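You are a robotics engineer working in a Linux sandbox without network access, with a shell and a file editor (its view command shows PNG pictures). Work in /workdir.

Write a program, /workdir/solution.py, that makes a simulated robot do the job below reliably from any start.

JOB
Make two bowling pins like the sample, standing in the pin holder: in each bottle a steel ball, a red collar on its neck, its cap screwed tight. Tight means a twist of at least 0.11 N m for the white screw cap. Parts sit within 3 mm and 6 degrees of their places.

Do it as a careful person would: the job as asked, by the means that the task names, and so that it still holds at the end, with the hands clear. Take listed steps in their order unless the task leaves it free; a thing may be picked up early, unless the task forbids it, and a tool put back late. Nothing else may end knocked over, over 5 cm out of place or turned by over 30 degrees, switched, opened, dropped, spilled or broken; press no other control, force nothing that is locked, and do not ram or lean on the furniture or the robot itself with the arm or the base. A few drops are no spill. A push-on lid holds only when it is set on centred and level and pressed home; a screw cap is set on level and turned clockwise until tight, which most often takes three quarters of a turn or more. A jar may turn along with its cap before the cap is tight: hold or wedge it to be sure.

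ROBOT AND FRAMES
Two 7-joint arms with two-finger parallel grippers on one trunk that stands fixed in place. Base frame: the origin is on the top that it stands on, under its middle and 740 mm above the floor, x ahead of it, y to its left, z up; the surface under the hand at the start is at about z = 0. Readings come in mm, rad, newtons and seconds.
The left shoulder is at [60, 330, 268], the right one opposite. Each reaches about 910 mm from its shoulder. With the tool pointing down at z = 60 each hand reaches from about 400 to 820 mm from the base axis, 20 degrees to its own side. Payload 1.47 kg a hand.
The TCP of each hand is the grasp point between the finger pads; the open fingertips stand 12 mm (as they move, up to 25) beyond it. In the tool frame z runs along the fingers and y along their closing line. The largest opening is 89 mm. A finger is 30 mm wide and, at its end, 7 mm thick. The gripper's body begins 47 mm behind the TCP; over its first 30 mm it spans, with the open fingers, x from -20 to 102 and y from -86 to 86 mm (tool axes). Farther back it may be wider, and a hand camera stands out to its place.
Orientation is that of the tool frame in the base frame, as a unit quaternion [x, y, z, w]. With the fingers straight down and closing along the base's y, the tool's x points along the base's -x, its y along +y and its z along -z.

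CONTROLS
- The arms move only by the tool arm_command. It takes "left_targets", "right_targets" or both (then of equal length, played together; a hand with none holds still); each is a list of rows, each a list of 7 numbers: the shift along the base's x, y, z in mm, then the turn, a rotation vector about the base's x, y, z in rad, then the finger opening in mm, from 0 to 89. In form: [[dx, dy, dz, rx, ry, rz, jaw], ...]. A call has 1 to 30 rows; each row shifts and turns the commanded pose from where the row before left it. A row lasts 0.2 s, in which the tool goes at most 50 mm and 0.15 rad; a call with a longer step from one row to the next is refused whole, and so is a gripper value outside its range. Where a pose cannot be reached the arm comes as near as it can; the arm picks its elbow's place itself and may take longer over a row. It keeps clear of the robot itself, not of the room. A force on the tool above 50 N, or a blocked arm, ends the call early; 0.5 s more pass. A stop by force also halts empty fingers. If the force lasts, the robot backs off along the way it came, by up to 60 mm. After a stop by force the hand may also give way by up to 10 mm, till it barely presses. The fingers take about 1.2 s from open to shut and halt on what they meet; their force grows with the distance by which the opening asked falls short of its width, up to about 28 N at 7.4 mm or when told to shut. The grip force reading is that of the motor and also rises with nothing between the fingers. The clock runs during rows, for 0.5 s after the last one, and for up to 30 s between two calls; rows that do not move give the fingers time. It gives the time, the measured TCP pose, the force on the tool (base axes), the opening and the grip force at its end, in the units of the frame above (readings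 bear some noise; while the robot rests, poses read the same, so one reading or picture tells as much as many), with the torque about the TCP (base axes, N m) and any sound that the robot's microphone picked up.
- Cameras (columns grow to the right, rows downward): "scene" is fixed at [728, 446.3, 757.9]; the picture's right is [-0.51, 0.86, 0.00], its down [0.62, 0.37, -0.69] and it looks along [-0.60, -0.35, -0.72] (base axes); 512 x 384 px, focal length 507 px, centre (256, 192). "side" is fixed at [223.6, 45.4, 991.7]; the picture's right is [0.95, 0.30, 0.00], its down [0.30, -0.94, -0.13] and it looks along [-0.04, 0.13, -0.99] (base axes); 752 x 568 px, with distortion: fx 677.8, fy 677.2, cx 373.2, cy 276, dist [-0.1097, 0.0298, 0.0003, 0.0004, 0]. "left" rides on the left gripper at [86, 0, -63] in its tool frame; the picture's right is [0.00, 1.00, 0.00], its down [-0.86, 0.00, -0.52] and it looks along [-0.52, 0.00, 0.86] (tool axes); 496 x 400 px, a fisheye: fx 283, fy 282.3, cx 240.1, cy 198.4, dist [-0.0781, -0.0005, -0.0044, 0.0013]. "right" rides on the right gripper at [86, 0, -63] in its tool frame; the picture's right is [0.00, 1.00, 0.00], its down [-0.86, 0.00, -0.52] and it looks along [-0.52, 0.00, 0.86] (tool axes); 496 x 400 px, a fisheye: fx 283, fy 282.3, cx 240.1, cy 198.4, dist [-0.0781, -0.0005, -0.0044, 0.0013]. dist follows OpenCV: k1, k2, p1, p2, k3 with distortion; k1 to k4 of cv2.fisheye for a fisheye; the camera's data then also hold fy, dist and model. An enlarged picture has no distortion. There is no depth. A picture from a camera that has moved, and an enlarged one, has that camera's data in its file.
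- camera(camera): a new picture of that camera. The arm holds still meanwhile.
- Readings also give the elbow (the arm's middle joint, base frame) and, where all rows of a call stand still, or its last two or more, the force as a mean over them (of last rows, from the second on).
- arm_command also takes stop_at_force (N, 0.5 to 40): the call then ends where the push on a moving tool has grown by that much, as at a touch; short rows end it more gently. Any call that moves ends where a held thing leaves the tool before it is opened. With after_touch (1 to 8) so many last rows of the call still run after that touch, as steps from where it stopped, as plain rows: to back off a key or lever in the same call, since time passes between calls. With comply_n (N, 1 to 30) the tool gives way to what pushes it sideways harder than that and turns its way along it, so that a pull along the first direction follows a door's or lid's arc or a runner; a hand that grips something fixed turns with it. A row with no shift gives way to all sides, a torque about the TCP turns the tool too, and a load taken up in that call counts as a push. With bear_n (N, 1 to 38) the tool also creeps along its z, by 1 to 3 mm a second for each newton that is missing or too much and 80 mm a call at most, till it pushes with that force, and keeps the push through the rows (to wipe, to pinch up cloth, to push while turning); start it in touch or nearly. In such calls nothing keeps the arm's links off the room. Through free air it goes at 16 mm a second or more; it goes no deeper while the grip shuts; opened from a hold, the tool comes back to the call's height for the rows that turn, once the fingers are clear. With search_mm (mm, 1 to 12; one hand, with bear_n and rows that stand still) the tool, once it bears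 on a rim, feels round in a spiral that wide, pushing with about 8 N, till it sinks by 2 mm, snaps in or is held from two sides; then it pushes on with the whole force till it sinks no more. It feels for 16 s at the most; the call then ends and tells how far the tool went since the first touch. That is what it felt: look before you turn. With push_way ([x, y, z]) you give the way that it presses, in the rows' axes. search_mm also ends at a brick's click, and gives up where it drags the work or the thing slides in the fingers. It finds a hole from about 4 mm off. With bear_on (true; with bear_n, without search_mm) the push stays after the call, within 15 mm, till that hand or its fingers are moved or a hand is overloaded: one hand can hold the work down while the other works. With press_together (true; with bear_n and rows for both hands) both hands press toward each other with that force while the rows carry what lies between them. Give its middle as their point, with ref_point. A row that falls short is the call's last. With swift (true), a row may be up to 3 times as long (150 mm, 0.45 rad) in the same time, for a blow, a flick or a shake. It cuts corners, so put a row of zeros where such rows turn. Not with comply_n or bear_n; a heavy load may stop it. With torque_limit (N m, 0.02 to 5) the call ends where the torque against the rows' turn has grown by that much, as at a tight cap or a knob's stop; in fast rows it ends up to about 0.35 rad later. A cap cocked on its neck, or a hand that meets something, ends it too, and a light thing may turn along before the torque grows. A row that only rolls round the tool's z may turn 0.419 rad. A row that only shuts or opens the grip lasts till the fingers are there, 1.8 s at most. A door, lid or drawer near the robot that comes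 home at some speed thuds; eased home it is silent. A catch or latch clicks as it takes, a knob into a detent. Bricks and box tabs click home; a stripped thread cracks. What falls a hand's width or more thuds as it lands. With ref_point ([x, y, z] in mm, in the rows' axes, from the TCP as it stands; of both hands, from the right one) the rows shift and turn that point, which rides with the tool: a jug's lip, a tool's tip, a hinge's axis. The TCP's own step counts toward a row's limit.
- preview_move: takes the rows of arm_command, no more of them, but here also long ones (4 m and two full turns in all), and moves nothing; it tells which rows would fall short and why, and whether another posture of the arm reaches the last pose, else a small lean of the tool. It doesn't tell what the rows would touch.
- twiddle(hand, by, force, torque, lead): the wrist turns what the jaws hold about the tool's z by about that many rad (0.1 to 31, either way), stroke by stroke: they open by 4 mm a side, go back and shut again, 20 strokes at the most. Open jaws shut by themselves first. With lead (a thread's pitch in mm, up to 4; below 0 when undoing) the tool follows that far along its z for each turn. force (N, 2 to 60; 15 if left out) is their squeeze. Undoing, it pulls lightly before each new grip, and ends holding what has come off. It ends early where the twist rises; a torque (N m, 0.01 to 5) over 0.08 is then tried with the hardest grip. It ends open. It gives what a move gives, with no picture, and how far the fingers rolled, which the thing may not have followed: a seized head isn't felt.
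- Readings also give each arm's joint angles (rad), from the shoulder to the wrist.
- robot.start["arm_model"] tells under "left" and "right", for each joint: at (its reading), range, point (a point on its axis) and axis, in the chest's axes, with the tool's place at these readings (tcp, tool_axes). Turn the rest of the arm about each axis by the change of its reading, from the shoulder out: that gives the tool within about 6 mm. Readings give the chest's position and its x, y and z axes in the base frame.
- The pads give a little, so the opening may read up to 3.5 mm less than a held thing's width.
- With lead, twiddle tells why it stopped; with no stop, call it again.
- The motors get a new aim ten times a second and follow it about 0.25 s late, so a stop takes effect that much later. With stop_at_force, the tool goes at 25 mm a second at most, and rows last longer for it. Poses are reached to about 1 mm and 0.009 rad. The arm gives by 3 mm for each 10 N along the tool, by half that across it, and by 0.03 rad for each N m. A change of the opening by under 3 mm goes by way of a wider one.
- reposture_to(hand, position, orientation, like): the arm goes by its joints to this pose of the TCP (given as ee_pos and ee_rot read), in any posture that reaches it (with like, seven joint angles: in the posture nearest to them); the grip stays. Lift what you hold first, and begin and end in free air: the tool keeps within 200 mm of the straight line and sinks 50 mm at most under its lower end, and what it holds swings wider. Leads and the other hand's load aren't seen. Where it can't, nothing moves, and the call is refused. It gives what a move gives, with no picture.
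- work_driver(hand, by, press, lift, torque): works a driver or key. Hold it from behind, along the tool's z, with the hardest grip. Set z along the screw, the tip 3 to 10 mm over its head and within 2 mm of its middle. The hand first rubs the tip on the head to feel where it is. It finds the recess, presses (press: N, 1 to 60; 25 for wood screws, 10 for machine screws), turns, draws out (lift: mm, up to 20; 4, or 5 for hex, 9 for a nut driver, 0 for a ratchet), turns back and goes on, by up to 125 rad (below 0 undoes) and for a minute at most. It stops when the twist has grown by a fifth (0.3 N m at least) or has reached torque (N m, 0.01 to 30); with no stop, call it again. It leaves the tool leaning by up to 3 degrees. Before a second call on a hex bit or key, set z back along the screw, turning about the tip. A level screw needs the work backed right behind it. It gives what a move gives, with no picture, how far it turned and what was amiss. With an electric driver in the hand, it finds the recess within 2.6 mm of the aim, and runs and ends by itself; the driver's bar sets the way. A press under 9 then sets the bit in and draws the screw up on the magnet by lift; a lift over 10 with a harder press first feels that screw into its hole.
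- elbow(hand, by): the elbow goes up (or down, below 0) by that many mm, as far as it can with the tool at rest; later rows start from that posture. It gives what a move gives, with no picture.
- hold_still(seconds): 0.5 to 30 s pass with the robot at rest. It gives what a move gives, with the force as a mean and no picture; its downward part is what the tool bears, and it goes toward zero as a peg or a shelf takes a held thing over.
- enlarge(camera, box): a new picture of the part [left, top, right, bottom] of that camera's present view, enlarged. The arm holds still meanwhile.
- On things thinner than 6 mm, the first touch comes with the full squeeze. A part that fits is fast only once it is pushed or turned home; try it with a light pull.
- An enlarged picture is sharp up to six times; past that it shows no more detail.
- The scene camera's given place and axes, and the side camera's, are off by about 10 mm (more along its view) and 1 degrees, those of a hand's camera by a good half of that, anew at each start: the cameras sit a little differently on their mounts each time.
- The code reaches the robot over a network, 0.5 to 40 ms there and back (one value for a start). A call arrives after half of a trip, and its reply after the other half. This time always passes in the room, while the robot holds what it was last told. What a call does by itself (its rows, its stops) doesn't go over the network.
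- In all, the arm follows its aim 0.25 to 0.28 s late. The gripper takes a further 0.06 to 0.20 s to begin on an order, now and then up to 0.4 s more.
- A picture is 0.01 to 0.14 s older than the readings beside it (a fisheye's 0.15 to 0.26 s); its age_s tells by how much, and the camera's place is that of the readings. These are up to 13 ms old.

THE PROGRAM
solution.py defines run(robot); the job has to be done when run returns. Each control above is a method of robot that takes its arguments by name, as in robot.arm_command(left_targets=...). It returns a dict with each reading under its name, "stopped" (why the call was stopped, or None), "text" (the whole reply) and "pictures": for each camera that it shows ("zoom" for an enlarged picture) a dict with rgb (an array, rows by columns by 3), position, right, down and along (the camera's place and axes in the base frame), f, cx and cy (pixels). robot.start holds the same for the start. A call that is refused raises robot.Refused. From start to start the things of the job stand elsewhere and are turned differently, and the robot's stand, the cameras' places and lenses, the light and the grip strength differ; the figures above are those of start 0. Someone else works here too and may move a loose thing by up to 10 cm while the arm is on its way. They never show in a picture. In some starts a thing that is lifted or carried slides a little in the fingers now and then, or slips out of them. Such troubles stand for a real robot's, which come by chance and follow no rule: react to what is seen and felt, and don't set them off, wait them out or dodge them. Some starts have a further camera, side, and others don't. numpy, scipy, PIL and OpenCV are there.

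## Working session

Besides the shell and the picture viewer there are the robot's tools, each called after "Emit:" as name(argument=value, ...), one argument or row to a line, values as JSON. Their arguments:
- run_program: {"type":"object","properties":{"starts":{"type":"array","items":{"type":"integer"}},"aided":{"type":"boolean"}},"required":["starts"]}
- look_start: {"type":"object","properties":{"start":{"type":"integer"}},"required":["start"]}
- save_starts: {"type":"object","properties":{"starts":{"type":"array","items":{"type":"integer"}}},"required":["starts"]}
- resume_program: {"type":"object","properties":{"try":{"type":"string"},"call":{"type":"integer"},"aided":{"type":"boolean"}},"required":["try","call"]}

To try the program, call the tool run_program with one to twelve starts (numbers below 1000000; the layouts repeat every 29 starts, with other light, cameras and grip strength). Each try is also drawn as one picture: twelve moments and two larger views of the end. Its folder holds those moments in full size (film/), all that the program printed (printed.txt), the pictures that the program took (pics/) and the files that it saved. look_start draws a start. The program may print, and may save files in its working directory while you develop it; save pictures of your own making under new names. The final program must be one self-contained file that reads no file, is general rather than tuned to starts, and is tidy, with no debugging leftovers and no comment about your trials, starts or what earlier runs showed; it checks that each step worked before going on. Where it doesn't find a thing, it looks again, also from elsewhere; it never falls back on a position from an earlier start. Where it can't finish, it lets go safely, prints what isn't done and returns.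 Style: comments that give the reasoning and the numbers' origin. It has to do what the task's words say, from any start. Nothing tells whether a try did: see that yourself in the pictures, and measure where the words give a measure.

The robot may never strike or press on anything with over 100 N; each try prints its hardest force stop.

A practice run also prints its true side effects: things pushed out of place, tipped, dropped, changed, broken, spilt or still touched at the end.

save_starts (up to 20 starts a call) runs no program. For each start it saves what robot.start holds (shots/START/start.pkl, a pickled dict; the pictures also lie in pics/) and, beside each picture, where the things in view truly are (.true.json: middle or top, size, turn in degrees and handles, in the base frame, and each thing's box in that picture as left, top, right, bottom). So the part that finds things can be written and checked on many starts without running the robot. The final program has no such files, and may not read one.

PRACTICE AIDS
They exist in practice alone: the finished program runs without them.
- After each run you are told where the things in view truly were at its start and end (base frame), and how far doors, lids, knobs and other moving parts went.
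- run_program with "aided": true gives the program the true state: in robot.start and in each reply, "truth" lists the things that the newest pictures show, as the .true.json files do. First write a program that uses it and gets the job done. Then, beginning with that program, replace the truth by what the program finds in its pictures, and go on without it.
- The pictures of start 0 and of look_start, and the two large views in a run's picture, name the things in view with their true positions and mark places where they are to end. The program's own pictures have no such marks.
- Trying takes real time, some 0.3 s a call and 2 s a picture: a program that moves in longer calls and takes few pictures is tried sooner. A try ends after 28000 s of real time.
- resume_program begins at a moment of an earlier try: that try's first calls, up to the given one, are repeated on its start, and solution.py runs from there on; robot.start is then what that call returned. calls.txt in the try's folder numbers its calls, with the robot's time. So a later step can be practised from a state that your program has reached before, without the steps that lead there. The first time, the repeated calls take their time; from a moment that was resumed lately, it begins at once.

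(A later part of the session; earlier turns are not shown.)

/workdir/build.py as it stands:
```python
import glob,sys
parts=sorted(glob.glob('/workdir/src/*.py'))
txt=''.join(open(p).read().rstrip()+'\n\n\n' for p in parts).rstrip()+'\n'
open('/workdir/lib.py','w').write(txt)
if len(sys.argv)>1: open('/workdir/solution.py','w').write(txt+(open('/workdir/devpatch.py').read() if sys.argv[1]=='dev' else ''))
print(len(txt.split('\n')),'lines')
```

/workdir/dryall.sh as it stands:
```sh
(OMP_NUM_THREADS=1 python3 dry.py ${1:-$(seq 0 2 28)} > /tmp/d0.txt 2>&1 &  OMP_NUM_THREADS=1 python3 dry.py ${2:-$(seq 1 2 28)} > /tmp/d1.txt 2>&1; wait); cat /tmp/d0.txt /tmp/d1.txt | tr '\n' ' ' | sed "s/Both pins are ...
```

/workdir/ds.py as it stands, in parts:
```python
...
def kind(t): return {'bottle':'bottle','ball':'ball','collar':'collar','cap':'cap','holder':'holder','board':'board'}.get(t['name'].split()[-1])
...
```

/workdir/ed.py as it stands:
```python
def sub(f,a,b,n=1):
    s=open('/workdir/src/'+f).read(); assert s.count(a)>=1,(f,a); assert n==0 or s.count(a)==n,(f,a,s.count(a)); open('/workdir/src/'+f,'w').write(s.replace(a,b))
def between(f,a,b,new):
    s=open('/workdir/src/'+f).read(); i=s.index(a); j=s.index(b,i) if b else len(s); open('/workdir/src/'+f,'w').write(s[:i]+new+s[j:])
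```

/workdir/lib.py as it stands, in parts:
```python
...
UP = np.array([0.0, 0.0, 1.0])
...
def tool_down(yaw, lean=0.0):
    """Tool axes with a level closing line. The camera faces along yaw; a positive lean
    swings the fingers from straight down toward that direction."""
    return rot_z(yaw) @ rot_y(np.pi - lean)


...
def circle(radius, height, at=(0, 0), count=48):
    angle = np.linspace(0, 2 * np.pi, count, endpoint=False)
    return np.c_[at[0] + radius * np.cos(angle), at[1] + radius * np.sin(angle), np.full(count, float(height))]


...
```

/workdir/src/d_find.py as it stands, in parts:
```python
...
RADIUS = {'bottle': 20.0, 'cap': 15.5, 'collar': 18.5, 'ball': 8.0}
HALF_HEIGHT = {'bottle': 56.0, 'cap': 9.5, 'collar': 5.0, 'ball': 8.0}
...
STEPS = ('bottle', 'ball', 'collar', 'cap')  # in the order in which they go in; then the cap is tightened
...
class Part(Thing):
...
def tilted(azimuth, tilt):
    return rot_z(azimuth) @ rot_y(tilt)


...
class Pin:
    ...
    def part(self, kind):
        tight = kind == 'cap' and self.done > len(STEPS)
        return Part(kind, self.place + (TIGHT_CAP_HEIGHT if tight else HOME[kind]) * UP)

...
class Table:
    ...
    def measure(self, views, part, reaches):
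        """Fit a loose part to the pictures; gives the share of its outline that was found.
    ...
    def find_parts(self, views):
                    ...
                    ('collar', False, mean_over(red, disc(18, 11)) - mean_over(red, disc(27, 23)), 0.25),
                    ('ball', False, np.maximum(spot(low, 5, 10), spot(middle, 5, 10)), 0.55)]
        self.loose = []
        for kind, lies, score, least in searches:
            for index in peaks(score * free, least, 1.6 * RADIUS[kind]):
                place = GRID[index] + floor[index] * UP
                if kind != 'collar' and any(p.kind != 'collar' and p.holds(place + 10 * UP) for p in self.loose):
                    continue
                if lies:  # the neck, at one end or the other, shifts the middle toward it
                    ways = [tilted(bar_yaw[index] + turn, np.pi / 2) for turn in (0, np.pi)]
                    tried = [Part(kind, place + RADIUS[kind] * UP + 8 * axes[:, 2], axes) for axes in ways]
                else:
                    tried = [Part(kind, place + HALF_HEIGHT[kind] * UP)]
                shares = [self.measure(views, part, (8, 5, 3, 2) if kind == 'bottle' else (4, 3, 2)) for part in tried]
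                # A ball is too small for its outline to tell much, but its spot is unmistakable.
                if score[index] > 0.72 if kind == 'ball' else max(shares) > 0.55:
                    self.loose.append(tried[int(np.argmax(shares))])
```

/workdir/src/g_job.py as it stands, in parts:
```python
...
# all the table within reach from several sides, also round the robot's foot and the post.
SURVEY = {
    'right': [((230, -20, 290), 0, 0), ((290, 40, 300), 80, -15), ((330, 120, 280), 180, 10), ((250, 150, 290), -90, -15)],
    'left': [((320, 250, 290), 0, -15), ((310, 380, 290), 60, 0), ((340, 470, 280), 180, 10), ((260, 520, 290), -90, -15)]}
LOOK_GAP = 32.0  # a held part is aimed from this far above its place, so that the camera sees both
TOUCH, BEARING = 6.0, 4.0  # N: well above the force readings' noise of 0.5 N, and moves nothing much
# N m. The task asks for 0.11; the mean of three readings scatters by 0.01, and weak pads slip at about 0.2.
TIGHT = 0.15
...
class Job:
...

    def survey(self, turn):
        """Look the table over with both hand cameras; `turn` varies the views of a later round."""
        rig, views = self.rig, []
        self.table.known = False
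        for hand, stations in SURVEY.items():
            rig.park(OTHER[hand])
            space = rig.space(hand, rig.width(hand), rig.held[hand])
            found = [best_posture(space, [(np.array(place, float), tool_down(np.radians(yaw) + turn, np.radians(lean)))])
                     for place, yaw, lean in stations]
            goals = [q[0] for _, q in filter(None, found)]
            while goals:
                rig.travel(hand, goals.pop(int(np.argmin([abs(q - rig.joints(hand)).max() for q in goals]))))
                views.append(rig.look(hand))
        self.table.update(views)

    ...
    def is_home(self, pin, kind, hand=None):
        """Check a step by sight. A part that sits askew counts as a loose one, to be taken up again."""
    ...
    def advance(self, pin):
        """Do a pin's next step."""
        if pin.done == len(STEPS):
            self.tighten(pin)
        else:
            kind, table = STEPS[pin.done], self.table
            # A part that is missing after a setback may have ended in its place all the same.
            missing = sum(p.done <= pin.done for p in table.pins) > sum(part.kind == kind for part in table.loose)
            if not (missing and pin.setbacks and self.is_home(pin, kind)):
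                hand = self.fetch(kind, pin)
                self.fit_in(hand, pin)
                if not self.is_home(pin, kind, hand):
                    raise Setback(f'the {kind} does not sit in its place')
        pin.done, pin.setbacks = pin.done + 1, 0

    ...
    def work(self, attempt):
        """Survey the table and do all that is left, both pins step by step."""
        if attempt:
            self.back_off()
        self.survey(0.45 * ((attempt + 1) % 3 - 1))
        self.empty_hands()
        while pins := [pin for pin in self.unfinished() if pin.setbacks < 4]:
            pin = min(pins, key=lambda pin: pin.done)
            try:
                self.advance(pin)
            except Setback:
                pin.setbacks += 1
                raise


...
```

```bash
cd /workdir; grep -n "NEARBY" src/*.py | cut -c1-80; sed -n '/self.loose = \[\]$/,$p' src/d_find.py | tail -20; cat > /tmp/e.py <<'EOF'
from ed import *
between('d_find.py','''                if lies:  # the neck, at one end''',None,'''                if lies:  # the neck, at one end or the other, shifts the middle toward it
                    ways = [tilted(bar_yaw[index] + turn, np.pi / 2) for turn in (0, np.pi)]
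                    tried = [Part(kind, place + RADIUS[kind] * UP + 8 * axes[:, 2], axes) for axes in ways]
                else:  # what a tall part hides in all the views looks like more of it, and shifts its spot
                    shifts = circle(12, 0, count=6) if kind == 'bottle' and score[index] > 0.5 else []
                    tried = [Part(kind, place + shift + HALF_HEIGHT[kind] * UP) for shift in [0, *shifts]]
                shares = [self.measure(views, part, (8, 5, 3, 2) if kind == 'bottle' else (4, 3, 2)) for part in tried]
                # A ball is too small for its outline to tell much, so there the spot decides. Less
                # evidence will do as long as the job still lacks a part of that kind.
                evidence = score[index] - 0.17 if kind == 'ball' else max(shares)
                if evidence > (0.47 if self.lacks(kind) else 0.55):
                    self.loose.append(tried[int(np.argmax(shares))])

    def lacks(self, kind):
        return sum(pin.done <= STEPS.index(kind) for pin in self.pins) > sum(part.kind == kind for part in self.loose)
''')
sub('g_job.py','''            missing = sum(p.done <= pin.done for p in table.pins) > sum(part.kind == kind for part in table.loose)
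            if not (missing and pin.setbacks and self.is_home(pin, kind)):''','''            if not (pin.setbacks and self.table.lacks(kind) and self.is_home(pin, kind)):''')
sub('g_job.py','''            kind, table = STEPS[pin.done], self.table
''','''            kind = STEPS[pin.done]
''')
between('g_job.py','SURVEY = {','LOOK_GAP =','''SURVEY = {
    'right': [((230, -20, 290), 0, 0), ((290, 40, 300), 80, -15), ((330, 120, 280), 180, 10),
              ((250, 150, 290), -90, -15), ((430, 20, 290), 180, -15)],
    'left': [((320, 250, 290), 0, -15), ((310, 380, 290), 60, 0), ((340, 470, 280), 180, 10),
             ((260, 520, 290), -90, -15), ((430, 270, 290), 180, -15)]}
''')
sub('g_job.py','''    def survey(self, turn):
        """Look the table over with both hand cameras; `turn` varies the views of a later round."""''','''    def survey(self, vary):
        """Look the table over with both hand cameras. A later round varies the views' places and turns."""''')
sub('g_job.py','''[(np.array(place, float), tool_down(np.radians(yaw) + turn, np.radians(lean)))])
                     for place, yaw, lean in stations]''','''[(place + vary * np.array([25.0, 40, 0]), tool_down(*np.radians([yaw + 25 * vary, lean])))])
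                     for place, yaw, lean in stations]''')
sub('g_job.py','self.survey(0.45 * ((attempt + 1) % 3 - 1))','self.survey((attempt + 1) % 3 - 1)')
EOF
PYTHONPATH=. python3 /tmp/e.py; python3 build.py; (python3 t29.py '^03[67]' > /tmp/a.txt &  python3 t29.py '^0([12]|3[01])' > /tmp/b.txt; wait); cat /tmp/a.txt /tmp/b.txt | grep -v '8 8 $'
```

```text
src/g_job.py:13:NEARBY = np.vstack([np.zeros(3), circle(5, 0, count=6), circle(1
src/g_job.py:150:        new = best_fit(view, (type(old)(old.kind, old.pos + shi
src/g_job.py:165:        seen = best_fit(view, (Part(part.kind, part.pos + axes 
        self.loose = []
        for kind, lies, score, least in searches:
            for index in peaks(score * free, least, 1.6 * RADIUS[kind]):
                place = GRID[index] + floor[index] * UP
                if kind != 'collar' and any(p.kind != 'collar' and p.holds(place + 10 * UP) for p in self.loose):
                    continue
                if lies:  # the neck, at one end or the other, shifts the middle toward it
                    ways = [tilted(bar_yaw[index] + turn, np.pi / 2) for turn in (0, np.pi)]
                    tried = [Part(kind, place + RADIUS[kind] * UP + 8 * axes[:, 2], axes) for axes in ways]
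                else:
                    tried = [Part(kind, place + HALF_HEIGHT[kind] * UP)]
                shares = [self.measure(views, part, (8, 5, 3, 2) if kind == 'bottle' else (4, 3, 2)) for part in tried]
                # A ball is too small for its outline to tell much, but its spot is unmistakable.
                if score[index] > 0.72 if kind == 'ball' else max(shares) > 0.55:
                    self.loose.append(tried[int(np.argmax(shares))])


1772 lines
037_start45 8 8 ball [455, 146, 8] 0.74/0.36
036_start2 8 8 no bottle_ [449, 146, 20] 0.91/0.51
036_start11 8 8 no ball [148, 619, 8] 0.63/0.33
031_start7 8 8 cap [447, -9, 10] 0.79/0.64
031_start20 8 8 no bottle_ [400, 33, 20] 0.77/0.50
031_start2 8 8 no bottle_ [449, 146, 20] 0.89/0.52
031_start11 8 8 no ball [148, 619, 8] 0.63/0.32
030_start8 8 8 no bottle_ [442, 93, 20] 0.87/0.49; ball [146, 165, 8] 0.77/0.37
025_start21 8 8 no bottle_ [457, 22, 20] 0.98/0.54
```

```bash
cd /workdir; python3 build.py dev; bash dryall.sh "16" "28" 2>&1 | tail -3; ls STOP EMPTY 2>&1 | head -2
```

```text
1772 lines
16: ok 48+191 24s 28: ok 56+206 26s 
ls: cannot access 'STOP': No such file or directory
ls: cannot access 'EMPTY': No such file or directory
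```

Emit:
run_program(
  starts=[74,77,79,80,81,82,85,86],
  aided=true,
)

```text
start 74: the program ran to its end; ended at 550 s after 332 calls; force stops 0; side effects: none; picture: runs/038_start74/film.png
truly, at the start (base frame, mm): empty white bottle middle [404.0, 86.0, 62.0], turned 154.0 degrees; steel ball middle [408.0, 297.0, 14.0], turned -27.0 degrees; red collar middle [377.0, 206.0, 11.0], turned 5.0 degrees; empty white bottle middle [466.0, 263.0, 56.0], turned 118.0 degrees; steel ball middle [455.0, 149.0, 8.0], turned -122.0 degrees; red collar middle [204.0, 331.0, 10.0], turned -82.0 degrees; white screw cap middle [408.0, 382.0, 16.0], turned 48.0 degrees; white screw cap middle [303.0, 68.0, 16.0], turned -28.0 degrees; red t-shirt middle [348.0, 630.0, 22.0]; pin work board middle [310.0, 210.0, 73.0], turned 90.0 degrees; pin holder middle [270.0, 210.0, 15.0], turned 90.0 degrees; green long-sleeved shirt middle [319.0, -201.0, 26.0]; folded t-shirt middle [89.0, 600.0, 31.0], turned 91.0 degrees
truly, at the end (base frame, mm): empty white bottle middle [272.0, 170.0, 68.0], turned 138.0 degrees; steel ball middle [271.0, 256.0, 24.0], turned -118.0 degrees; red collar middle [273.0, 170.0, 101.0], turned -18.0 degrees; empty white bottle middle [271.0, 256.0, 68.0], turned 114.0 degrees; steel ball middle [272.0, 170.0, 24.0], turned -45.0 degrees; red collar middle [270.0, 256.0, 101.0], turned -77.0 degrees; white screw cap middle [271.0, 256.0, 118.0], turned 60.0 degrees; white screw cap middle [272.0, 170.0, 118.0], turned 171.0 degrees; red t-shirt middle [348.0, 630.0, 22.0]; green long-sleeved shirt middle [319.0, -201.0, 26.0]; folded t-shirt middle [89.0, 600.0, 31.0], turned 91.0 degrees; folded t-shirt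 middle [90.0, 608.0, 10.0], turned 89.0 degrees
Both pins are made.

start 77: the program ran to its end; ended at 641 s after 409 calls; force stops 0; side effects: none; picture: runs/038_start77/film.png
truly, at the start (base frame, mm): empty white bottle middle [341.0, 136.0, 62.0], turned 26.0 degrees; steel ball middle [132.0, 44.0, 8.0], turned 49.0 degrees; red collar middle [110.0, 234.0, 5.0], turned -30.0 degrees; empty white bottle middle [392.0, 253.0, 56.0], turned -177.0 degrees; steel ball middle [381.0, 73.0, 8.0], turned -82.0 degrees; red collar middle [372.0, 375.0, 9.0], turned 160.0 degrees; white screw cap middle [352.0, 309.0, 16.0], turned 164.0 degrees; white screw cap middle [286.0, 270.0, 16.0], turned -91.0 degrees; pin work board middle [260.0, 210.0, 73.0], turned 90.0 degrees; red t-shirt middle [298.0, 630.0, 22.0]; pin holder middle [220.0, 210.0, 15.0], turned 90.0 degrees; green long-sleeved shirt middle [269.0, -201.0, 26.0]
truly, at the end (base frame, mm): empty white bottle middle [227.0, 166.0, 68.0], turned 25.0 degrees; steel ball middle [227.0, 166.0, 24.0], turned 7.0 degrees; red collar middle [227.0, 165.0, 101.0], turned -22.0 degrees; empty white bottle middle [224.0, 250.0, 68.0], turned -147.0 degrees; steel ball middle [224.0, 250.0, 24.0], turned -36.0 degrees; red collar middle [224.0, 250.0, 101.0], turned 118.0 degrees; white screw cap middle [224.0, 250.0, 118.0], turned -15.0 degrees; white screw cap middle [227.0, 166.0, 118.0], turned 112.0 degrees; red t-shirt middle [298.0, 630.0, 22.0]; green long-sleeved shirt middle [269.0, -201.0, 26.0]
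Both pins are made.

start 79: the program ran to its end; ended at 667 s after 377 calls; force stops 0; side effects: none; picture: runs/038_start79/film.png
truly, at the start (base frame, mm): empty white bottle middle [486.0, 23.0, 19.0], turned 93.0 degrees; steel ball middle [179.0, 169.0, 8.0], turned -160.0 degrees; red collar middle [169.0, 301.0, 5.0], turned 8.0 degrees; empty white bottle middle [369.0, 187.0, 62.0], turned -90.0 degrees; steel ball middle [319.0, 408.0, 14.0], turned 31.0 degrees; red collar middle [201.0, 389.0, 9.0], turned 72.0 degrees; white screw cap middle [435.0, 150.0, 10.0], turned -154.0 degrees; white screw cap middle [370.0, 386.0, 16.0], turned -154.0 degrees; red t-shirt middle [348.0, 580.0, 22.0]; pin work board middle [310.0, 160.0, 73.0], turned 90.0 degrees; pin holder middle [270.0, 160.0, 15.0], turned 90.0 degrees; green long-sleeved shirt middle [319.0, -251.0, 26.0]; folded t-shirt middle [89.0, 550.0, 31.0], turned 91.0 degrees; folded t-shirt middle [90.0, 558.0, 10.0], turned 89.0 degrees
truly, at the end (base frame, mm): empty white bottle middle [272.0, 119.0, 68.0], turned -156.0 degrees; steel ball middle [272.0, 119.0, 24.0], turned -101.0 degrees; red collar middle [271.0, 119.0, 101.0], turned 60.0 degrees; empty white bottle middle [271.0, 206.0, 68.0], turned -96.0 degrees; steel ball middle [271.0, 206.0, 24.0], turned -35.0 degrees; red collar middle [271.0, 206.0, 101.0], turned 93.0 degrees; white screw cap middle [272.0, 119.0, 118.0], turned 33.0 degrees; white screw cap middle [271.0, 206.0, 118.0], turned -2.0 degrees; red t-shirt middle [348.0, 580.0, 22.0]; green long-sleeved shirt middle [319.0, -251.0, 26.0]; folded t-shirt middle [89.0, 550.0, 31.0], turned 91.0 degrees; folded t-shirt middle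 [90.0, 558.0, 10.0], turned 89.0 degrees
Setback: the left hand did not get hold of the cap
Both pins are made.

start 80: the program ran to its end; ended at 1001 s after 569 calls; force stops 0; side effects: none; picture: runs/038_start80/film.png
truly, at the start (base frame, mm): empty white bottle middle [386.0, 346.0, 62.0], turned -84.0 degrees; steel ball middle [171.0, 502.0, 8.0], turned -103.0 degrees; red collar middle [423.0, 478.0, 9.0], turned -69.0 degrees; empty white bottle middle [395.0, 72.0, 62.0], turned -1.0 degrees; steel ball middle [186.0, 434.0, 8.0], turned -55.0 degrees; red collar middle [270.0, 535.0, 5.0], turned -128.0 degrees; white screw cap middle [470.0, 278.0, 10.0], turned -157.0 degrees; white screw cap middle [464.0, 150.0, 10.0], turned -62.0 degrees; folded t-shirt middle [89.0, 650.0, 31.0], turned 91.0 degrees; folded t-shirt middle [90.0, 658.0, 10.0], turned 89.0 degrees; pin work board middle [310.0, 260.0, 73.0], turned 90.0 degrees; green long-sleeved shirt middle [319.0, -151.0, 26.0]; pin holder middle [270.0, 260.0, 15.0], turned 90.0 degrees; red t-shirt middle [348.0, 680.0, 22.0]
truly, at the end (base frame, mm): empty white bottle middle [266.0, 310.0, 68.0], turned -109.0 degrees; steel ball middle [266.0, 310.0, 24.0], turned 166.0 degrees; red collar middle [268.0, 223.0, 101.0], turned 132.0 degrees; empty white bottle middle [267.0, 224.0, 68.0], turned 50.0 degrees; steel ball middle [267.0, 224.0, 24.0], turned -133.0 degrees; red collar middle [266.0, 309.0, 101.0], turned 142.0 degrees; white screw cap middle [266.0, 310.0, 118.0], turned -14.0 degrees; white screw cap middle [267.0, 224.0, 118.0], turned 169.0 degrees; red t-shirt middle [348.0, 680.0, 22.0]; green long-sleeved shirt middle [319.0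, -151.0, 26.0]; folded t-shirt middle [89.0, 650.0, 31.0], turned 91.0 degrees; folded t-shirt middle [90.0, 658.0, 10.0], turned 89.0 degrees
Setback: the cap is not screwed right down
Setback: the cap is not screwed right down
Setback: the cap is not screwed right down
Setback: the cap is not screwed right down
Setback: the cap is not screwed right down
Setback: the cap is not screwed right down
Not done for one pin: tighten the cap
Not done for one pin: tighten the cap

start 81: the program ran to its end; ended at 553 s after 334 calls; force stops 0; side effects: none; picture: runs/038_start81/film.png
truly, at the start (base frame, mm): empty white bottle middle [382.0, -32.0, 62.0], turned 67.0 degrees; steel ball middle [370.0, 328.0, 14.0], turned -141.0 degrees; red collar middle [159.0, 136.0, 5.0], turned 41.0 degrees; empty white bottle middle [136.0, 232.0, 56.0], turned -105.0 degrees; steel ball middle [377.0, 164.0, 14.0], turned -9.0 degrees; red collar middle [464.0, 231.0, 5.0], turned -60.0 degrees; white screw cap middle [352.0, 415.0, 14.0], turned -115.0 degrees; white screw cap middle [464.0, 57.0, 10.0], turned 109.0 degrees; pin work board middle [310.0, 160.0, 73.0], turned 90.0 degrees; red t-shirt middle [348.0, 580.0, 22.0]; pin holder middle [270.0, 160.0, 15.0], turned 90.0 degrees; green long-sleeved shirt middle [319.0, -251.0, 26.0]; folded t-shirt middle [89.0, 550.0, 31.0], turned 91.0 degrees; folded t-shirt middle [89.0, 558.0, 10.0], turned 89.0 degrees
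truly, at the end (base frame, mm): empty white bottle middle [269.0, 121.0, 68.0], turned 93.0 degrees; steel ball middle [269.0, 208.0, 24.0], turned -131.0 degrees; red collar middle [268.0, 121.0, 101.0], turned 36.0 degrees; empty white bottle middle [269.0, 208.0, 68.0], turned -94.0 degrees; steel ball middle [269.0, 121.0, 24.0], turned -105.0 degrees; red collar middle [268.0, 208.0, 101.0], turned -30.0 degrees; white screw cap middle [269.0, 208.0, 118.0], turned 15.0 degrees; white screw cap middle [269.0, 121.0, 118.0], turned -66.0 degrees; red t-shirt middle [348.0, 580.0, 22.0]; green long-sleeved shirt middle [319.0, -251.0, 26.0]; folded t-shirt middle [89.0, 550.0, 31.0], turned 91.0 degrees; folded t-shirt middle [89.0, 558.0, 10.0], turned 89.0 degrees
Both pins are made.

start 82: the program ran to its end; ended at 558 s after 334 calls; force stops 0; side effects: none; picture: runs/038_start82/film.png
truly, at the start (base frame, mm): empty white bottle middle [402.0, 82.0, 56.0], turned 87.0 degrees; steel ball middle [383.0, 199.0, 8.0], turned -100.0 degrees; red collar middle [202.0, 313.0, 11.0], turned 125.0 degrees; empty white bottle middle [287.0, -117.0, 62.0], turned -44.0 degrees; steel ball middle [312.0, 236.0, 26.0], turned -56.0 degrees; red collar middle [359.0, 308.0, 11.0], turned 144.0 degrees; white screw cap middle [97.0, 207.0, 10.0], turned 149.0 degrees; white screw cap middle [148.0, 9.0, 13.0], turned 17.0 degrees; red t-shirt middle [298.0, 530.0, 22.0]; pin work board middle [260.0, 110.0, 73.0], turned 90.0 degrees; pin holder middle [220.0, 110.0, 15.0], turned 90.0 degrees; folded t-shirt middle [39.0, 500.0, 31.0], turned 91.0 degrees; folded t-shirt middle [39.0, 508.0, 10.0], turned 89.0 degrees
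truly, at the end (base frame, mm): empty white bottle middle [219.0, 152.0, 68.0], turned 76.0 degrees; steel ball middle [220.0, 67.0, 24.0], turned -97.0 degrees; red collar middle [219.0, 153.0, 101.0], turned 118.0 degrees; empty white bottle middle [220.0, 67.0, 68.0], turned -32.0 degrees; steel ball middle [219.0, 152.0, 24.0], turned -40.0 degrees; red collar middle [219.0, 68.0, 101.0], turned 145.0 degrees; white screw cap middle [219.0, 152.0, 118.0], turned -77.0 degrees; white screw cap middle [220.0, 67.0, 118.0], turned 180.0 degrees; red t-shirt middle [298.0, 530.0, 22.0]; green long-sleeved shirt middle [269.0, -301.0, 26.0]
Both pins are made.

start 85: the program ran to its end; ended at 569 s after 341 calls; force stops 0; side effects: none; picture: runs/038_start85/film.png
truly, at the start (base frame, mm): empty white bottle middle [278.0, 125.0, 62.0], turned 102.0 degrees; steel ball middle [196.0, 228.0, 8.0], turned 166.0 degrees; red collar middle [452.0, 206.0, 5.0], turned -2.0 degrees; empty white bottle middle [355.0, 57.0, 62.0], turned -177.0 degrees; steel ball middle [335.0, 341.0, 14.0], turned -79.0 degrees; red collar middle [459.0, 328.0, 5.0], turned -35.0 degrees; white screw cap middle [420.0, 102.0, 13.0], turned -26.0 degrees; white screw cap middle [97.0, 429.0, 10.0], turned 94.0 degrees; pin work board middle [310.0, 260.0, 73.0], turned 90.0 degrees; green long-sleeved shirt middle [319.0, -151.0, 26.0]; red t-shirt middle [348.0, 680.0, 22.0]; pin holder middle [270.0, 260.0, 15.0], turned 90.0 degrees; folded t-shirt middle [89.0, 650.0, 31.0], turned 91.0 degrees; folded t-shirt middle [90.0, 658.0, 10.0], turned 89.0 degrees
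truly, at the end (base frame, mm): empty white bottle middle [271.0, 306.0, 68.0], turned 114.0 degrees; steel ball middle [271.0, 219.0, 24.0], turned 157.0 degrees; red collar middle [271.0, 218.0, 101.0], turned -2.0 degrees; empty white bottle middle [271.0, 219.0, 68.0], turned -167.0 degrees; steel ball middle [271.0, 306.0, 24.0], turned -93.0 degrees; red collar middle [271.0, 306.0, 101.0], turned -48.0 degrees; white screw cap middle [271.0, 219.0, 118.0], turned -170.0 degrees; white screw cap middle [271.0, 306.0, 118.0], turned -150.0 degrees; red t-shirt middle [348.0, 680.0, 22.0]; green long-sleeved shirt middle [319.0, -151.0, 26.0]; folded t-shirt middle [89.0, 650.0, 31.0], turned 91.0 degrees; folded t-shirt middle [90.0, 658.0, 10.0], turned 89.0 degrees
Both pins are made.

start 86: the program ran to its end; ended at 729 s after 450 calls; force stops 0; side effects: none; picture: runs/038_start86/film.png
truly, at the start (base frame, mm): empty white bottle middle [380.0, 169.0, 56.0], turned -90.0 degrees; steel ball middle [388.0, 404.0, 8.0], turned -44.0 degrees; red collar middle [358.0, 485.0, 11.0], turned 124.0 degrees; empty white bottle middle [250.0, 103.0, 62.0], turned 64.0 degrees; steel ball middle [113.0, 192.0, 8.0], turned -90.0 degrees; red collar middle [314.0, 332.0, 11.0], turned 34.0 degrees; white screw cap middle [397.0, 580.0, 10.0], turned -77.0 degrees; white screw cap middle [74.0, 452.0, 10.0], turned 146.0 degrees; green long-sleeved shirt middle [269.0, -101.0, 26.0]; pin holder middle [220.0, 310.0, 15.0], turned 90.0 degrees; pin work board middle [260.0, 310.0, 73.0], turned 90.0 degrees
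truly, at the end (base frame, mm): empty white bottle middle [219.0, 352.0, 68.0], turned -140.0 degrees; steel ball middle [219.0, 352.0, 24.0], turned -78.0 degrees; red collar middle [219.0, 351.0, 101.0], turned -89.0 degrees; empty white bottle middle [218.0, 268.0, 68.0], turned 65.0 degrees; steel ball middle [218.0, 268.0, 24.0], turned -24.0 degrees; red collar middle [217.0, 268.0, 101.0], turned 34.0 degrees; white screw cap middle [219.0, 352.0, 122.0], turned -157.0 degrees; white screw cap middle [218.0, 268.0, 118.0], turned -143.0 degrees; red t-shirt middle [298.0, 730.0, 22.0]; green long-sleeved shirt middle [269.0, -101.0, 26.0]
Setback: the bottle is no longer where it was seen
Setback: no free way for the left arm
Setback: no free way for the left arm
Setback: the left hand did not get hold of the cap
Setback: the hands cannot both get at the pin
Setback: the hands cannot both get at the pin
Not done for one pin: tighten the cap
```

```bash
cd /workdir; grep -n "fit inspect<tighten\|SETBACK\| screw \| tighten " runs/038_start80/log.txt | cut -c1-190 | head -60
```

```text
330: 612  356 #216 tighten pin-1:4
340: 646  374 #226    fit inspect<tighten v38 cap 1.00/168 [270.2 218.2 124.8] moved [ 0.1 -1.3  7.3] tilt 2.4 ('true', [270.0, 220.0, 122.0], 0)
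341: 646  374 #226 screw ('right', 0.0, (np.float64(2.265191429188091), np.float64(4.465191429188093))) pin-1:4
376: 886  444 #261    fit inspect<tighten v39 cap 1.00/168 [270.9 217.2 120. ] moved [ 0.6 -1.   2.5] tilt 3.0 ('true', [270.0, 219.0, 118.0], 0)
382: 903  451 #266 SETBACK in tighten the cap is not screwed right down
383: 903  451 #266 SETBACK in advance the cap is not screwed right down
401: 977  492 #289 tighten pin-1:4
413:1023  522 #301    fit inspect<tighten v52 cap 1.00/168 [269.6 220.3 120.1] moved [ 0.3 -1.3  2.6] tilt 3.1 ('true', [269.0, 222.0, 118.0], 0)
414:1023  522 #301 screw ('right', 0.0, (np.float64(2.265191429188091), np.float64(4.465191429188093))) pin-1:4
427:1086  542 #314    fit inspect<tighten v53 cap 1.00/168 [269.7 220.3 119.8] moved [0.1 0.  2.3] tilt 2.5 ('true', [269.0, 222.0, 118.0], 0)
433:1101  548 #319 SETBACK in tighten the cap is not screwed right down
434:1101  548 #319 SETBACK in advance the cap is not screwed right down
455:1181  590 #345 tighten pin-1:4
465:1224  617 #355    fit inspect<tighten v66 cap 1.00/168 [268.7 221.3 120.1] moved [-0.1 -1.8  2.6] tilt 2.8 ('true', [268.0, 223.0, 118.0], 0)
466:1224  617 #355 screw ('right', 0.0, (np.float64(2.265191429188091), np.float64(4.465191429188093))) pin-1:4
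478:1279  636 #367    fit inspect<tighten v67 cap 1.00/168 [268.7 221.5 119.8] moved [-0.   0.2  2.3] tilt 2.7 ('true', [268.0, 223.0, 118.0], 0)
484:1296  643 #372 SETBACK in tighten the cap is not screwed right down
485:1296  643 #372 SETBACK in advance the cap is not screwed right down
505:1377  688 #397 tighten pin-1:4
517:1422  716 #409    fit inspect<tighten v80 cap 1.00/168 [268.4 222.4 119.7] moved [-0.3 -1.6  2.2] tilt 3.1 ('true', [268.0, 224.0, 118.0], 0)
518:1422  716 #409 screw ('right', 0.0, (np.float64(2.235987755982986), np.float64(4.435987755982988))) pin-1:4
530:1480  735 #421    fit inspect<tighten v81 cap 1.00/168 [268.3 222.4 119.8] moved [-0.1 -0.   2.3] tilt 2.9 ('true', [268.0, 224.0, 118.0], 0)
536:1497  742 #426 SETBACK in tighten the cap is not screwed right down
537:1497  742 #426 SETBACK in advance the cap is not screwed right down
555:1571  782 #449 tighten pin1:4
570:1621  814 #464    fit inspect<tighten v94 cap 0.39/168 [269.1 309.8 127.8] moved [ 1.5  0.7 10.3] tilt 7.5 ('true', [267.0, 308.0, 122.0], 0)
571:1621  814 #464    fit inspect<tighten v94 cap 0.99/168 [267.9 306.9 124.7] moved [ 0.3 -2.2  1.8] tilt 2.7 ('true', [267.0, 308.0, 122.0], 0)
572:1621  814 #464 screw ('right', 0.0, (np.float64(3.217993877991495), np.float64(5.217993877991496))) pin1:4
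611:1839  889 #503    fit inspect<tighten v95 cap 1.00/168 [268.3 307.3 119.8] moved [0.5 0.4 2.3] tilt 3.1 ('true', [267.0, 309.0, 118.0], 0)
617:1855  896 #508 SETBACK in tighten the cap is not screwed right down
618:1855  896 #508 SETBACK in advance the cap is not screwed right down
639:1929  939 #534 tighten pin1:4
654:1975  969 #549    fit inspect<tighten v108 cap 1.00/168 [267.4 308.1 120.4] moved [ 0.7 -1.8  2.9] tilt 3.1 ('true', [266.0, 309.0, 118.0], 0)
655:1975  969 #549 screw ('right', 0.0, (np.float64(3.217993877991495), np.float64(5.217993877991496))) pin1:4
667:2025  987 #561    fit inspect<tighten v109 cap 0.99/168 [267.  308.2 119.9] moved [-0.4  0.1  2.4] tilt 2.9 ('true', [266.0, 310.0, 118.0], 0)
673:2040  994 #566 SETBACK in tighten the cap is not screwed right down
674:2040  994 #566 SETBACK in advance the cap is not screwed right down
```

```bash
cd /workdir; grep -v "^.\{16,20\}     \(arm\|rep\)" runs/038_start86/log.txt | grep -v " fit \(aim\|measure\|take\|inspect\)" | cut -c1-260 | awk 'NR<400' | grep -v "fit locate.* 0\.[89]\|fit locate.* 1\.00" | tail -90
```

```text
 443  275 #157    fit locate<aim v37 bottle 0.77/274 [220.6 268.3  68. ] moved [-2.8  4.5  0. ] tilt 0.0 ('true', [220.0, 268.0, 68.0], 0)
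 443  275 #157    fit locate<aim v37 bottle 0.13/279 [230.1 269.2  68. ] moved [-0.8  1.   0. ] tilt 0.0 ('true', [220.0, 268.0, 68.0], 0)
 443  275 #157    fit locate<aim v37 bottle 0.14/318 [227.4 276.2  68. ] moved [-1.6  2.1  0. ] tilt 0.0 ('true', [220.0, 268.0, 68.0], 0)
 443  275 #157    fit locate<aim v37 bottle 0.18/323 [223.8 278.1  68. ] moved [-0.1  0.5  0. ] tilt 0.0 ('true', [220.0, 268.0, 68.0], 0)
 443  275 #157    fit locate<aim v37 bottle 0.22/308 [217.7 275.1  68. ] moved [-0.1 -2.6  0. ] tilt 0.0 ('true', [220.0, 268.0, 68.0], 0)
 443  275 #157    fit locate<aim v37 bottle 0.14/316 [212.8 275.4  68. ] moved [0.  1.4 0. ] tilt 0.0 ('true', [220.0, 268.0, 68.0], 0)
 444  275 #157    fit locate<aim v37 bottle 0.18/283 [212.7 269.9  68. ] moved [1.8 1.7 0. ] tilt 0.0 ('true', [220.0, 268.0, 68.0], 0)
 444  275 #157    fit locate<aim v37 bottle 0.35/252 [212.9 260.9  68. ] moved [ 0.1 -1.3  0. ] tilt 0.0 ('true', [220.0, 268.0, 68.0], 0)
 444  275 #157    fit locate<aim v37 bottle 0.22/236 [218.  259.9  68. ] moved [0.2 1.3 0. ] tilt 0.0 ('true', [220.0, 268.0, 68.0], 0)
 444  275 #157    fit locate<aim v37 bottle 0.35/231 [224.  259.2  68. ] moved [0.  0.5 0. ] tilt 0.0 ('true', [220.0, 268.0, 68.0], 0)
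 444  275 #157    fit locate<aim v37 bottle 0.23/249 [227.6 260.6  68. ] moved [-1.4 -1.7  0. ] tilt 0.0 ('true', [220.0, 268.0, 68.0], 0)
 444  275 #157 hook right pin-1:2 
 469  293 #169 is_home pin-1:2 collar right
 472  293 #170 advance pin1:2
 474  293 #170 take left lean 0 open 57 cost 0.0  ('collar', [357.0, 485.0, 11.0])
 496  312 #181 fit_in left pin1:2
 498  312 #182    REFUSED reposture_to it found no way there; nothing moved [ 1.  -0.8 -0.7  2.7  2.7 -1.1  1.7] from [-0.5 -0.3  0.   2.7  0.   0.7  1.1]
 498  312 #183    REFUSED reposture_to it found no way there; nothing moved [ 0.2 -0.5 -0.3  2.7  1.3 -0.2  1.4] from [-0.5 -0.3  0.   2.7  0.   0.7  1.1]
 501  313 #185    REFUSED reposture_to it found no way there; nothing moved [ 1.  -0.8 -0.7  2.7  2.7 -1.1  1.7] from [-0.3 -0.6  0.   2.6  0.   1.2  1.1]
 506  316 #187    REFUSED reposture_to it found no way there; nothing moved [ 1.  -0.8 -0.7  2.7  2.7 -1.1  1.7] from [ 0.3 -0.7 -0.3  2.6  1.4  0.   1.4]
 509  317 #189    REFUSED reposture_to it found no way there; nothing moved [ 1.  -0.8 -0.7  2.7  2.7 -1.1  1.7] from [ 0.7 -0.4 -0.6  2.3  1.7  0.1  1. ]
 509  317 #190    REFUSED reposture_to it found no way there; nothing moved [ 0.8 -0.6 -0.7  2.5  2.2 -0.6  1.4] from [ 0.7 -0.4 -0.6  2.3  1.7  0.1  1. ]
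 510  317 #191    REFUSED reposture_to it found no way there; nothing moved [ 1.2 -0.5 -1.1  2.4  2.6 -1.1  1.5] from [ 0.7 -0.4 -0.6  2.3  1.7  0.1  1. ]
 510  317 #192    REFUSED reposture_to it found no way there; nothing moved [ 0.9 -0.4 -0.8  2.3  2.2 -0.5  1.3] from [ 0.7 -0.4 -0.6  2.3  1.7  0.1  1. ]
 511  317 #193    REFUSED reposture_to it found no way there; nothing moved [ 1.3 -0.5 -1.   2.1  2.7 -1.4  1.5] from [ 0.7 -0.4 -0.6  2.3  1.7  0.1  1. ]
 511  317 #194    REFUSED reposture_to it found no way there; nothing moved [ 0.9 -0.4 -0.8  2.2  2.2 -0.7  1.2] from [ 0.7 -0.4 -0.6  2.3  1.7  0.1  1. ]
 511  317 #194 SETBACK in fit_in no free way for the left arm
 511  317 #194 SETBACK in advance no free way for the left arm
 511  317 #194 back_off
 513  317 #195    REFUSED reposture_to it found no way there; nothing moved [-2.7  0.1  2.   1.9  0.   1.2  1. ] from [ 0.7 -0.4 -0.6  2.3  1.7  0.1  1. ]
 523  323 #197 survey -1
 562  338 #210    REFUSED reposture_to it found no way there; nothing moved [-1.9 -1.2  0.8  2.5  0.8  1.5 -0.3] from [-2.5  0.1  1.8  1.9 -0.   1.3  1.1]
 562  338 #211    REFUSED reposture_to it found no way there; nothing moved [-2.2 -0.6  1.3  2.2  0.4  1.4  0.4] from [-2.5  0.1  1.8  1.9 -0.   1.3  1.1]
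 563  338 #212    REFUSED reposture_to it found no way there; nothing moved [-1.8 -1.3  0.4  2.4  0.6  1.7 -0.3] from [-2.5  0.1  1.8  1.9 -0.   1.3  1.1]
 563  338 #213    REFUSED reposture_to it found no way there; nothing moved [-2.2 -0.6  1.1  2.2  0.3  1.5  0.4] from [-2.5  0.1  1.8  1.9 -0.   1.3  1.1]
 564  338 #214    REFUSED reposture_to it found no way there; nothing moved [-2.  -1.   0.7  2.1  0.7  1.6 -0.2] from [-2.5  0.1  1.8  1.9 -0.   1.3  1.1]
 564  338 #215    REFUSED reposture_to it found no way there; nothing moved [-2.2 -0.5  1.2  2.   0.3  1.4  0.4] from [-2.5  0.1  1.8  1.9 -0.   1.3  1.1]
 565  338 #216    REFUSED reposture_to it found no way there; nothing moved [-1.6 -0.6  0.   2.6  0.   1.2 -0.3] from [-2.5  0.1  1.8  1.9 -0.   1.3  1.1]
 566  338 #217    REFUSED reposture_to it found no way there; nothing moved [-2.  -0.3  0.9  2.2 -0.   1.2  0.4] from [-2.5  0.1  1.8  1.9 -0.   1.3  1.1]
 567  338 #218    REFUSED reposture_to it found no way there; nothing moved [-1.6 -0.5  0.   2.1  0.   1.6 -0.3] from [-2.5  0.1  1.8  1.9 -0.   1.3  1.1]
 567  338 #219    REFUSED reposture_to it found no way there; nothing moved [-2.  -0.2  0.9  2.  -0.   1.4  0.4] from [-2.5  0.1  1.8  1.9 -0.   1.3  1.1]
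 567  338 #219 SETBACK in survey no free way for the left arm
 567  338 #219 back_off
 568  340 #220 survey 0
 606  355 #233    REFUSED reposture_to it found no way there; nothing moved [-1.2 -1.   0.4  2.6  0.2  1.3  0.6] from [-2.5  0.1  1.8  1.9 -0.   1.2  1.1]
 607  355 #234    REFUSED reposture_to it found no way there; nothing moved [-1.9 -0.5  1.1  2.2  0.1  1.2  0.9] from [-2.5  0.1  1.8  1.9 -0.   1.2  1.1]
 607  355 #235    REFUSED reposture_to it found no way there; nothing moved [-1.3 -0.6  0.5  2.4  0.1  1.1  0.7] from [-2.5  0.1  1.8  1.9 -0.   1.2  1.1]
 608  355 #236    REFUSED reposture_to it found no way there; nothing moved [-1.9 -0.3  1.2  2.1  0.1  1.2  0.9] from [-2.5  0.1  1.8  1.9 -0.   1.2  1.1]
 608  355 #237    REFUSED reposture_to it found no way there; nothing moved [-1.4 -0.5  0.5  2.   0.1  1.4  0.7] from [-2.5  0.1  1.8  1.9 -0.   1.2  1.1]
 655  370 #250  found [('cap', [397.0, 580.0, 10.0], 0), ('cap', [73.0, 451.0, 10.0], 0)] [3, 2] [219.3 309.4   0. ]
 655  370 #250 set_aside left
 688  393 #257 advance pin1:2
 690  393 #257 take left lean 0 open 57 cost 0.0  ('collar', [319.0, 130.0, 11.0])
 709  406 #267 fit_in left pin1:2
 716  409 #269 hook left pin1:2 
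 744  426 #281 is_home pin1:2 collar left
 747  426 #282 advance pin-1:3
 750  426 #282 take left lean 30 open 51 cost 1.6  ('cap', [73.0, 451.0, 10.0])
 771  442 #291 SETBACK in take the left hand did not get hold of the cap
 771  442 #291 SETBACK in advance the left hand did not get hold of the cap
 771  442 #291 back_off
 778  450 #294 survey 1
 845  483 #315  found [('cap', [397.0, 579.0, 10.0], 0), ('cap', [49.0, 539.0, 10.0], 0)] [3, 3] [219.5 309.7   0. ]
 845  483 #315 advance pin-1:3
 847  483 #315 take left lean -15 open 51 cost 0.3  ('cap', [49.0, 539.0, 10.0])
 874  509 #325 fit_in left pin-1:3
 886  514 #328 hook left pin-1:3 
 911  527 #338 is_home pin-1:3 cap left
 914  527 #339 advance pin1:3
 915  527 #339 take left lean 0 open 51 cost 0.0  ('cap', [397.0, 579.0, 10.0])
 934  542 #349 fit_in left pin1:3
 947  547 #352 hook left pin1:3 
 980  563 #364 is_home pin1:3 cap left
 983  563 #365 advance pin-1:4
 983  563 #365 tighten pin-1:4
1029  588 #378 screw ('right', 0.0, (np.float64(1.5887902047863889), np.float64(3.78879020478639))) pin-1:4
1264  666 #421 advance pin1:4
1264  666 #421 tighten pin1:4
1265  666 #421 SETBACK in tighten the hands cannot both get at the pin
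1265  666 #421 SETBACK in advance the hands cannot both get at the pin
1265  666 #421 back_off
1276  677 #424 survey -1
1346  713 #449  found [] [5, 4] [217.8 309.4   0. ]
1346  713 #449 advance pin1:4
1346  713 #449 tighten pin1:4
1347  713 #449 SETBACK in tighten the hands cannot both get at the pin
1347  713 #449 SETBACK in advance the hands cannot both get at the pin
1347  713 #449 back_off
1360  729 #450 back_off
1360  729 #450 END
```

```bash
cd /workdir; cat dry.py | head -60; grep -n "SETBACK" -B12 runs/038_start86/log.txt | head -24 | cut -c1-200
```

```text
# kinematic dry run with ideal perception
from fake import *; import lib, copy
lib.time.sleep=lambda s:None
class Bot:
    class Refused(Exception): pass
    def __init__(s,start):
        s.start=start; s.q={h:np.array(start[h+'_joint angles']) for h in HANDS}; s.w={h:88. for h in HANDS}; s.size=0; s.turned=0; s.n={'rep':0,'arm':0,'pic':0}; s.job=None; s.minrow=np.full(3,99.)
    def reply(s,stopped=None):
        r={'stopped':stopped,'t':0,'text':''}
        for h in HANDS:
            p,A=tool_pose(h,s.q[h]); tq=max(0,s.turned-9.2)*0.55*(1 if p[2]>100 else -1)
            r.update({h+'_ee_pos':p.tolist(),h+'_ee_rot':Rotation.from_matrix(A).as_quat().tolist(),h+'_joint angles':s.q[h].tolist(),h+'_gripper_width':s.w[h],h+'_force':[0,0,0],h+'_ft_torque':[0,0,tq]})
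        return r
    def reposture_to(s,hand,position,orientation,like): s.q[hand]=np.array(like); s.n['rep']+=1; return s.reply()
    def arm_command(s,left_targets=None,right_targets=None,ref_point=None,bear_n=None,torque_limit=None,**k):
        h='left' if left_targets else 'right'; rows=np.array(left_targets or right_targets); p,A=tool_pose(h,s.q[h]); s.n['arm']+=1
        assert len(rows)<=30 and np.linalg.norm(rows[:,:3],axis=1).max()<=50 and np.linalg.norm(rows[:,3:6],axis=1).max()<=0.15 and 0<=rows[0,6]<=89,rows
        ref=np.array(ref_point or [0,0,0.]); stop=None
        if bear_n and not abs(rows[:,5]).any() and s.job.rig.held[h]:
            L=s.job.rig.load(h); onpin=any(flat_gap(L.pos,x.place)<5 for x in s.job.table.pins); rows[0,2]=(HOME[L.kind] if onpin else 6+HALF_HEIGHT[L.kind])-L.pos[2]
        for r in rows:
            R=Rotation.from_rotvec(r[3:6]).as_matrix(); p=p+ref+r[:3]-R@ref; ref=R@ref; A=R@A
            q=nearest_posture(h,p,A,s.q[h])
            if q is None: print('   short',h,p); break
            s.q[h]=q
            if ref_point and r[5]:
                s.turned-=r[5]
                if torque_limit and s.turned>9.4: stop='torque'; break
        s.w[h]=rows[-1,6] or s.size
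        return s.reply(stop)
    def preview_move(s,**k): return {'stopped':None,'text':''}
    def camera(s,camera): s.n['pic']+=1; return {'pictures':{camera:s.start['pictures'][camera]}}
    def enlarge(s,camera,box):
        s.n['pic']+=1
        if not(0<=box[0]<box[2]<=496 and 0<=box[1]<box[3]<=400): print('box',box)
        return {'pictures':{'zoom':s.start['pictures'][camera]}}
lib.fit=lambda *a:(0.9,100)
_clasp=Job.clasp
def clasp(self,hand,kind): self.rig.robot.size=2*RADIUS[kind]-0.3; _clasp(self,hand,kind)
Job.clasp=clasp
Job.inspect=lambda self,hand,pin,kind: Part(kind,pin.place+(TIGHT_CAP_HEIGHT if self.rig.robot.turned>9 else HOME[kind])*UP)
_hb=Job.holds_ball
Job.holds_ball=lambda self,pin: (_hb(self,pin),True)[1]
_t=Job.tighten
def tighten(self,pin): self.rig.robot.turned=0; _t(self,pin); self.rig.robot.turned=0
Job.tighten=tighten
_aside=Job.set_aside
def aside(self,h): print('   aside',self.rig.held[h].kind); _aside(self,h)
Job.set_aside=aside
_init=Job.__init__
def init(self,robot): _init(self,robot); robot.job=self
Job.__init__=init
for s in map(int,sys.argv[1:]):
    t,rig=world(s); t0=time.time()
    def update(self,views):
        if not self.slabs: self.slabs,self.sample,self.loose,self.domes=t.slabs,t.sample,t.loose,t.domes
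        for pin in self.pins: pin.place=self.hole(pin)
        self.known=True
    Table.update=update
    b=Bot(rig.robot.start); print(s,end=': '); run(b); print('    ',b.n,'%.0fs'%(time.time()-t0),flush=True)
119- 275  158 #94    fit locate<holds_ball v20 bottle 0.36/233 [220.4 270.9  68. ] moved [2.9 4.9 0. ] tilt 0.0 ('true', [220.0, 268.0, 68.0], 0)
120- 275  158 #94    fit locate<holds_ball v20 bottle 0.36/233 [220.4 270.9  68. ] moved [-2.1  4.9  0. ] tilt 0.0 ('true', [220.0, 268.0, 68.0], 0)
121- 275  158 #94    fit locate<holds_ball v20 bottle 0.11/214 [229.5 270.4  68. ] moved [-0.5  0.   0. ] tilt 0.0 ('true', [220.0, 268.0, 68.0], 0)
122- 275  158 #94    fit locate<holds_ball v20 bottle 0.13/220 [228.3 275.2  68. ] moved [ 0.2 -1.   0. ] tilt 0.0 ('true', [220.0, 268.0, 68.0], 0)
123- 275  158 #94    fit locate<holds_ball v20 bottle 0.10/239 [223.2 281.   68. ] moved [0.1 1.2 0. ] tilt 0.0 ('true', [220.0, 268.0, 68.0], 0)
124- 275  158 #94    fit locate<holds_ball v20 bottle 0.10/236 [218.1 280.   68. ] moved [1.2 0.2 0. ] tilt 0.0 ('true', [220.0, 268.0, 68.0], 0)
125- 276  158 #94    fit locate<holds_ball v20 bottle 0.09/226 [210.7 275.1  68. ] moved [-1.2 -1.1  0. ] tilt 0.0 ('true', [220.0, 268.0, 68.0], 0)
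126- 276  158 #94    fit locate<holds_ball v20 bottle 0.10/223 [209.7 270.6  68. ] moved [-0.3  0.3  0. ] tilt 0.0 ('true', [220.0, 268.0, 68.0], 0)
127- 276  158 #94    fit locate<holds_ball v20 bottle 0.15/216 [209.8 263.   68. ] moved [-2.2 -1.5  0. ] tilt 0.0 ('true', [220.0, 268.0, 68.0], 0)
128- 276  158 #94    fit locate<holds_ball v20 bottle 0.11/225 [218.1 261.2  68. ] moved [1.2 0.4 0. ] tilt 0.0 ('true', [220.0, 268.0, 68.0], 0)
129- 277  158 #94    fit locate<holds_ball v20 bottle 0.11/236 [223.6 261.8  68. ] moved [0.5 1.  0. ] tilt 0.0 ('true', [220.0, 268.0, 68.0], 0)
130- 277  158 #94    fit locate<holds_ball v20 bottle 0.09/216 [228.1 264.3  68. ] moved [-0.  -0.2  0. ] tilt 0.0 ('true', [220.0, 268.0, 68.0], 0)
131: 277  158 #94 SETBACK in is_home the bottle is no longer where it was seen
132: 277  158 #94 SETBACK in advance the bottle is no longer where it was seen
--
275- 498  312 #183    REFUSED reposture_to it found no way there; nothing moved [ 0.2 -0.5 -0.3  2.7  1.3 -0.2  1.4] from [-0.5 -0.3  0.   2.7  0.   0.7  1.1]
276- 500  313 #184       rep l 0  [349.4, 407.9, 229.6] F [0.0, 0.2, -1.3] Tz 0.01 0.03 w 35.7 q7 1.075  
277- 501  313 #185    REFUSED reposture_to it found no way there; nothing moved [ 1.  -0.8 -0.7  2.7  2.7 -1.1  1.7] from [-0.3 -0.6  0.   2.6  0.   1.2  1.1]
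278- 506  316 #186       rep l 0  [510.1, 380.7, 369.8] F [0.7, 0.2, -0.4] Tz -0.01 -0.03 w 35.7 q7 1.367  
279- 506  316 #187    REFUSED reposture_to it found no way there; nothing moved [ 1.  -0.8 -0.7  2.7  2.7 -1.1  1.7] from [ 0.3 -0.7 -0.3  2.6  1.4  0.   1.4]
280- 508  317 #188       rep l 0  [599.0, 391.3, 369.5] F [0.2, -0.3, 0.2] Tz -0.02 -0.02 w 35.7 q7 1.026  
281- 509  317 #189    REFUSED reposture_to it found no way there; nothing moved [ 1.  -0.8 -0.7  2.7  2.7 -1.1  1.7] from [ 0.7 -0.4 -0.6  2.3  1.7  0.1  1. ]
282- 509  317 #190    REFUSED reposture_to it found no way there; nothing moved [ 0.8 -0.6 -0.7  2.5  2.2 -0.6  1.4] from [ 0.7 -0.4 -0.6  2.3  1.7  0.1  1. ]
283- 510  317 #191    REFUSED reposture_to it found no way there; nothing moved [ 1.2 -0.5 -1.1  2.4  2.6 -1.1  1.5] from [ 0.7 -0.4 -0.6  2.3  1.7  0.1  1. ]
```

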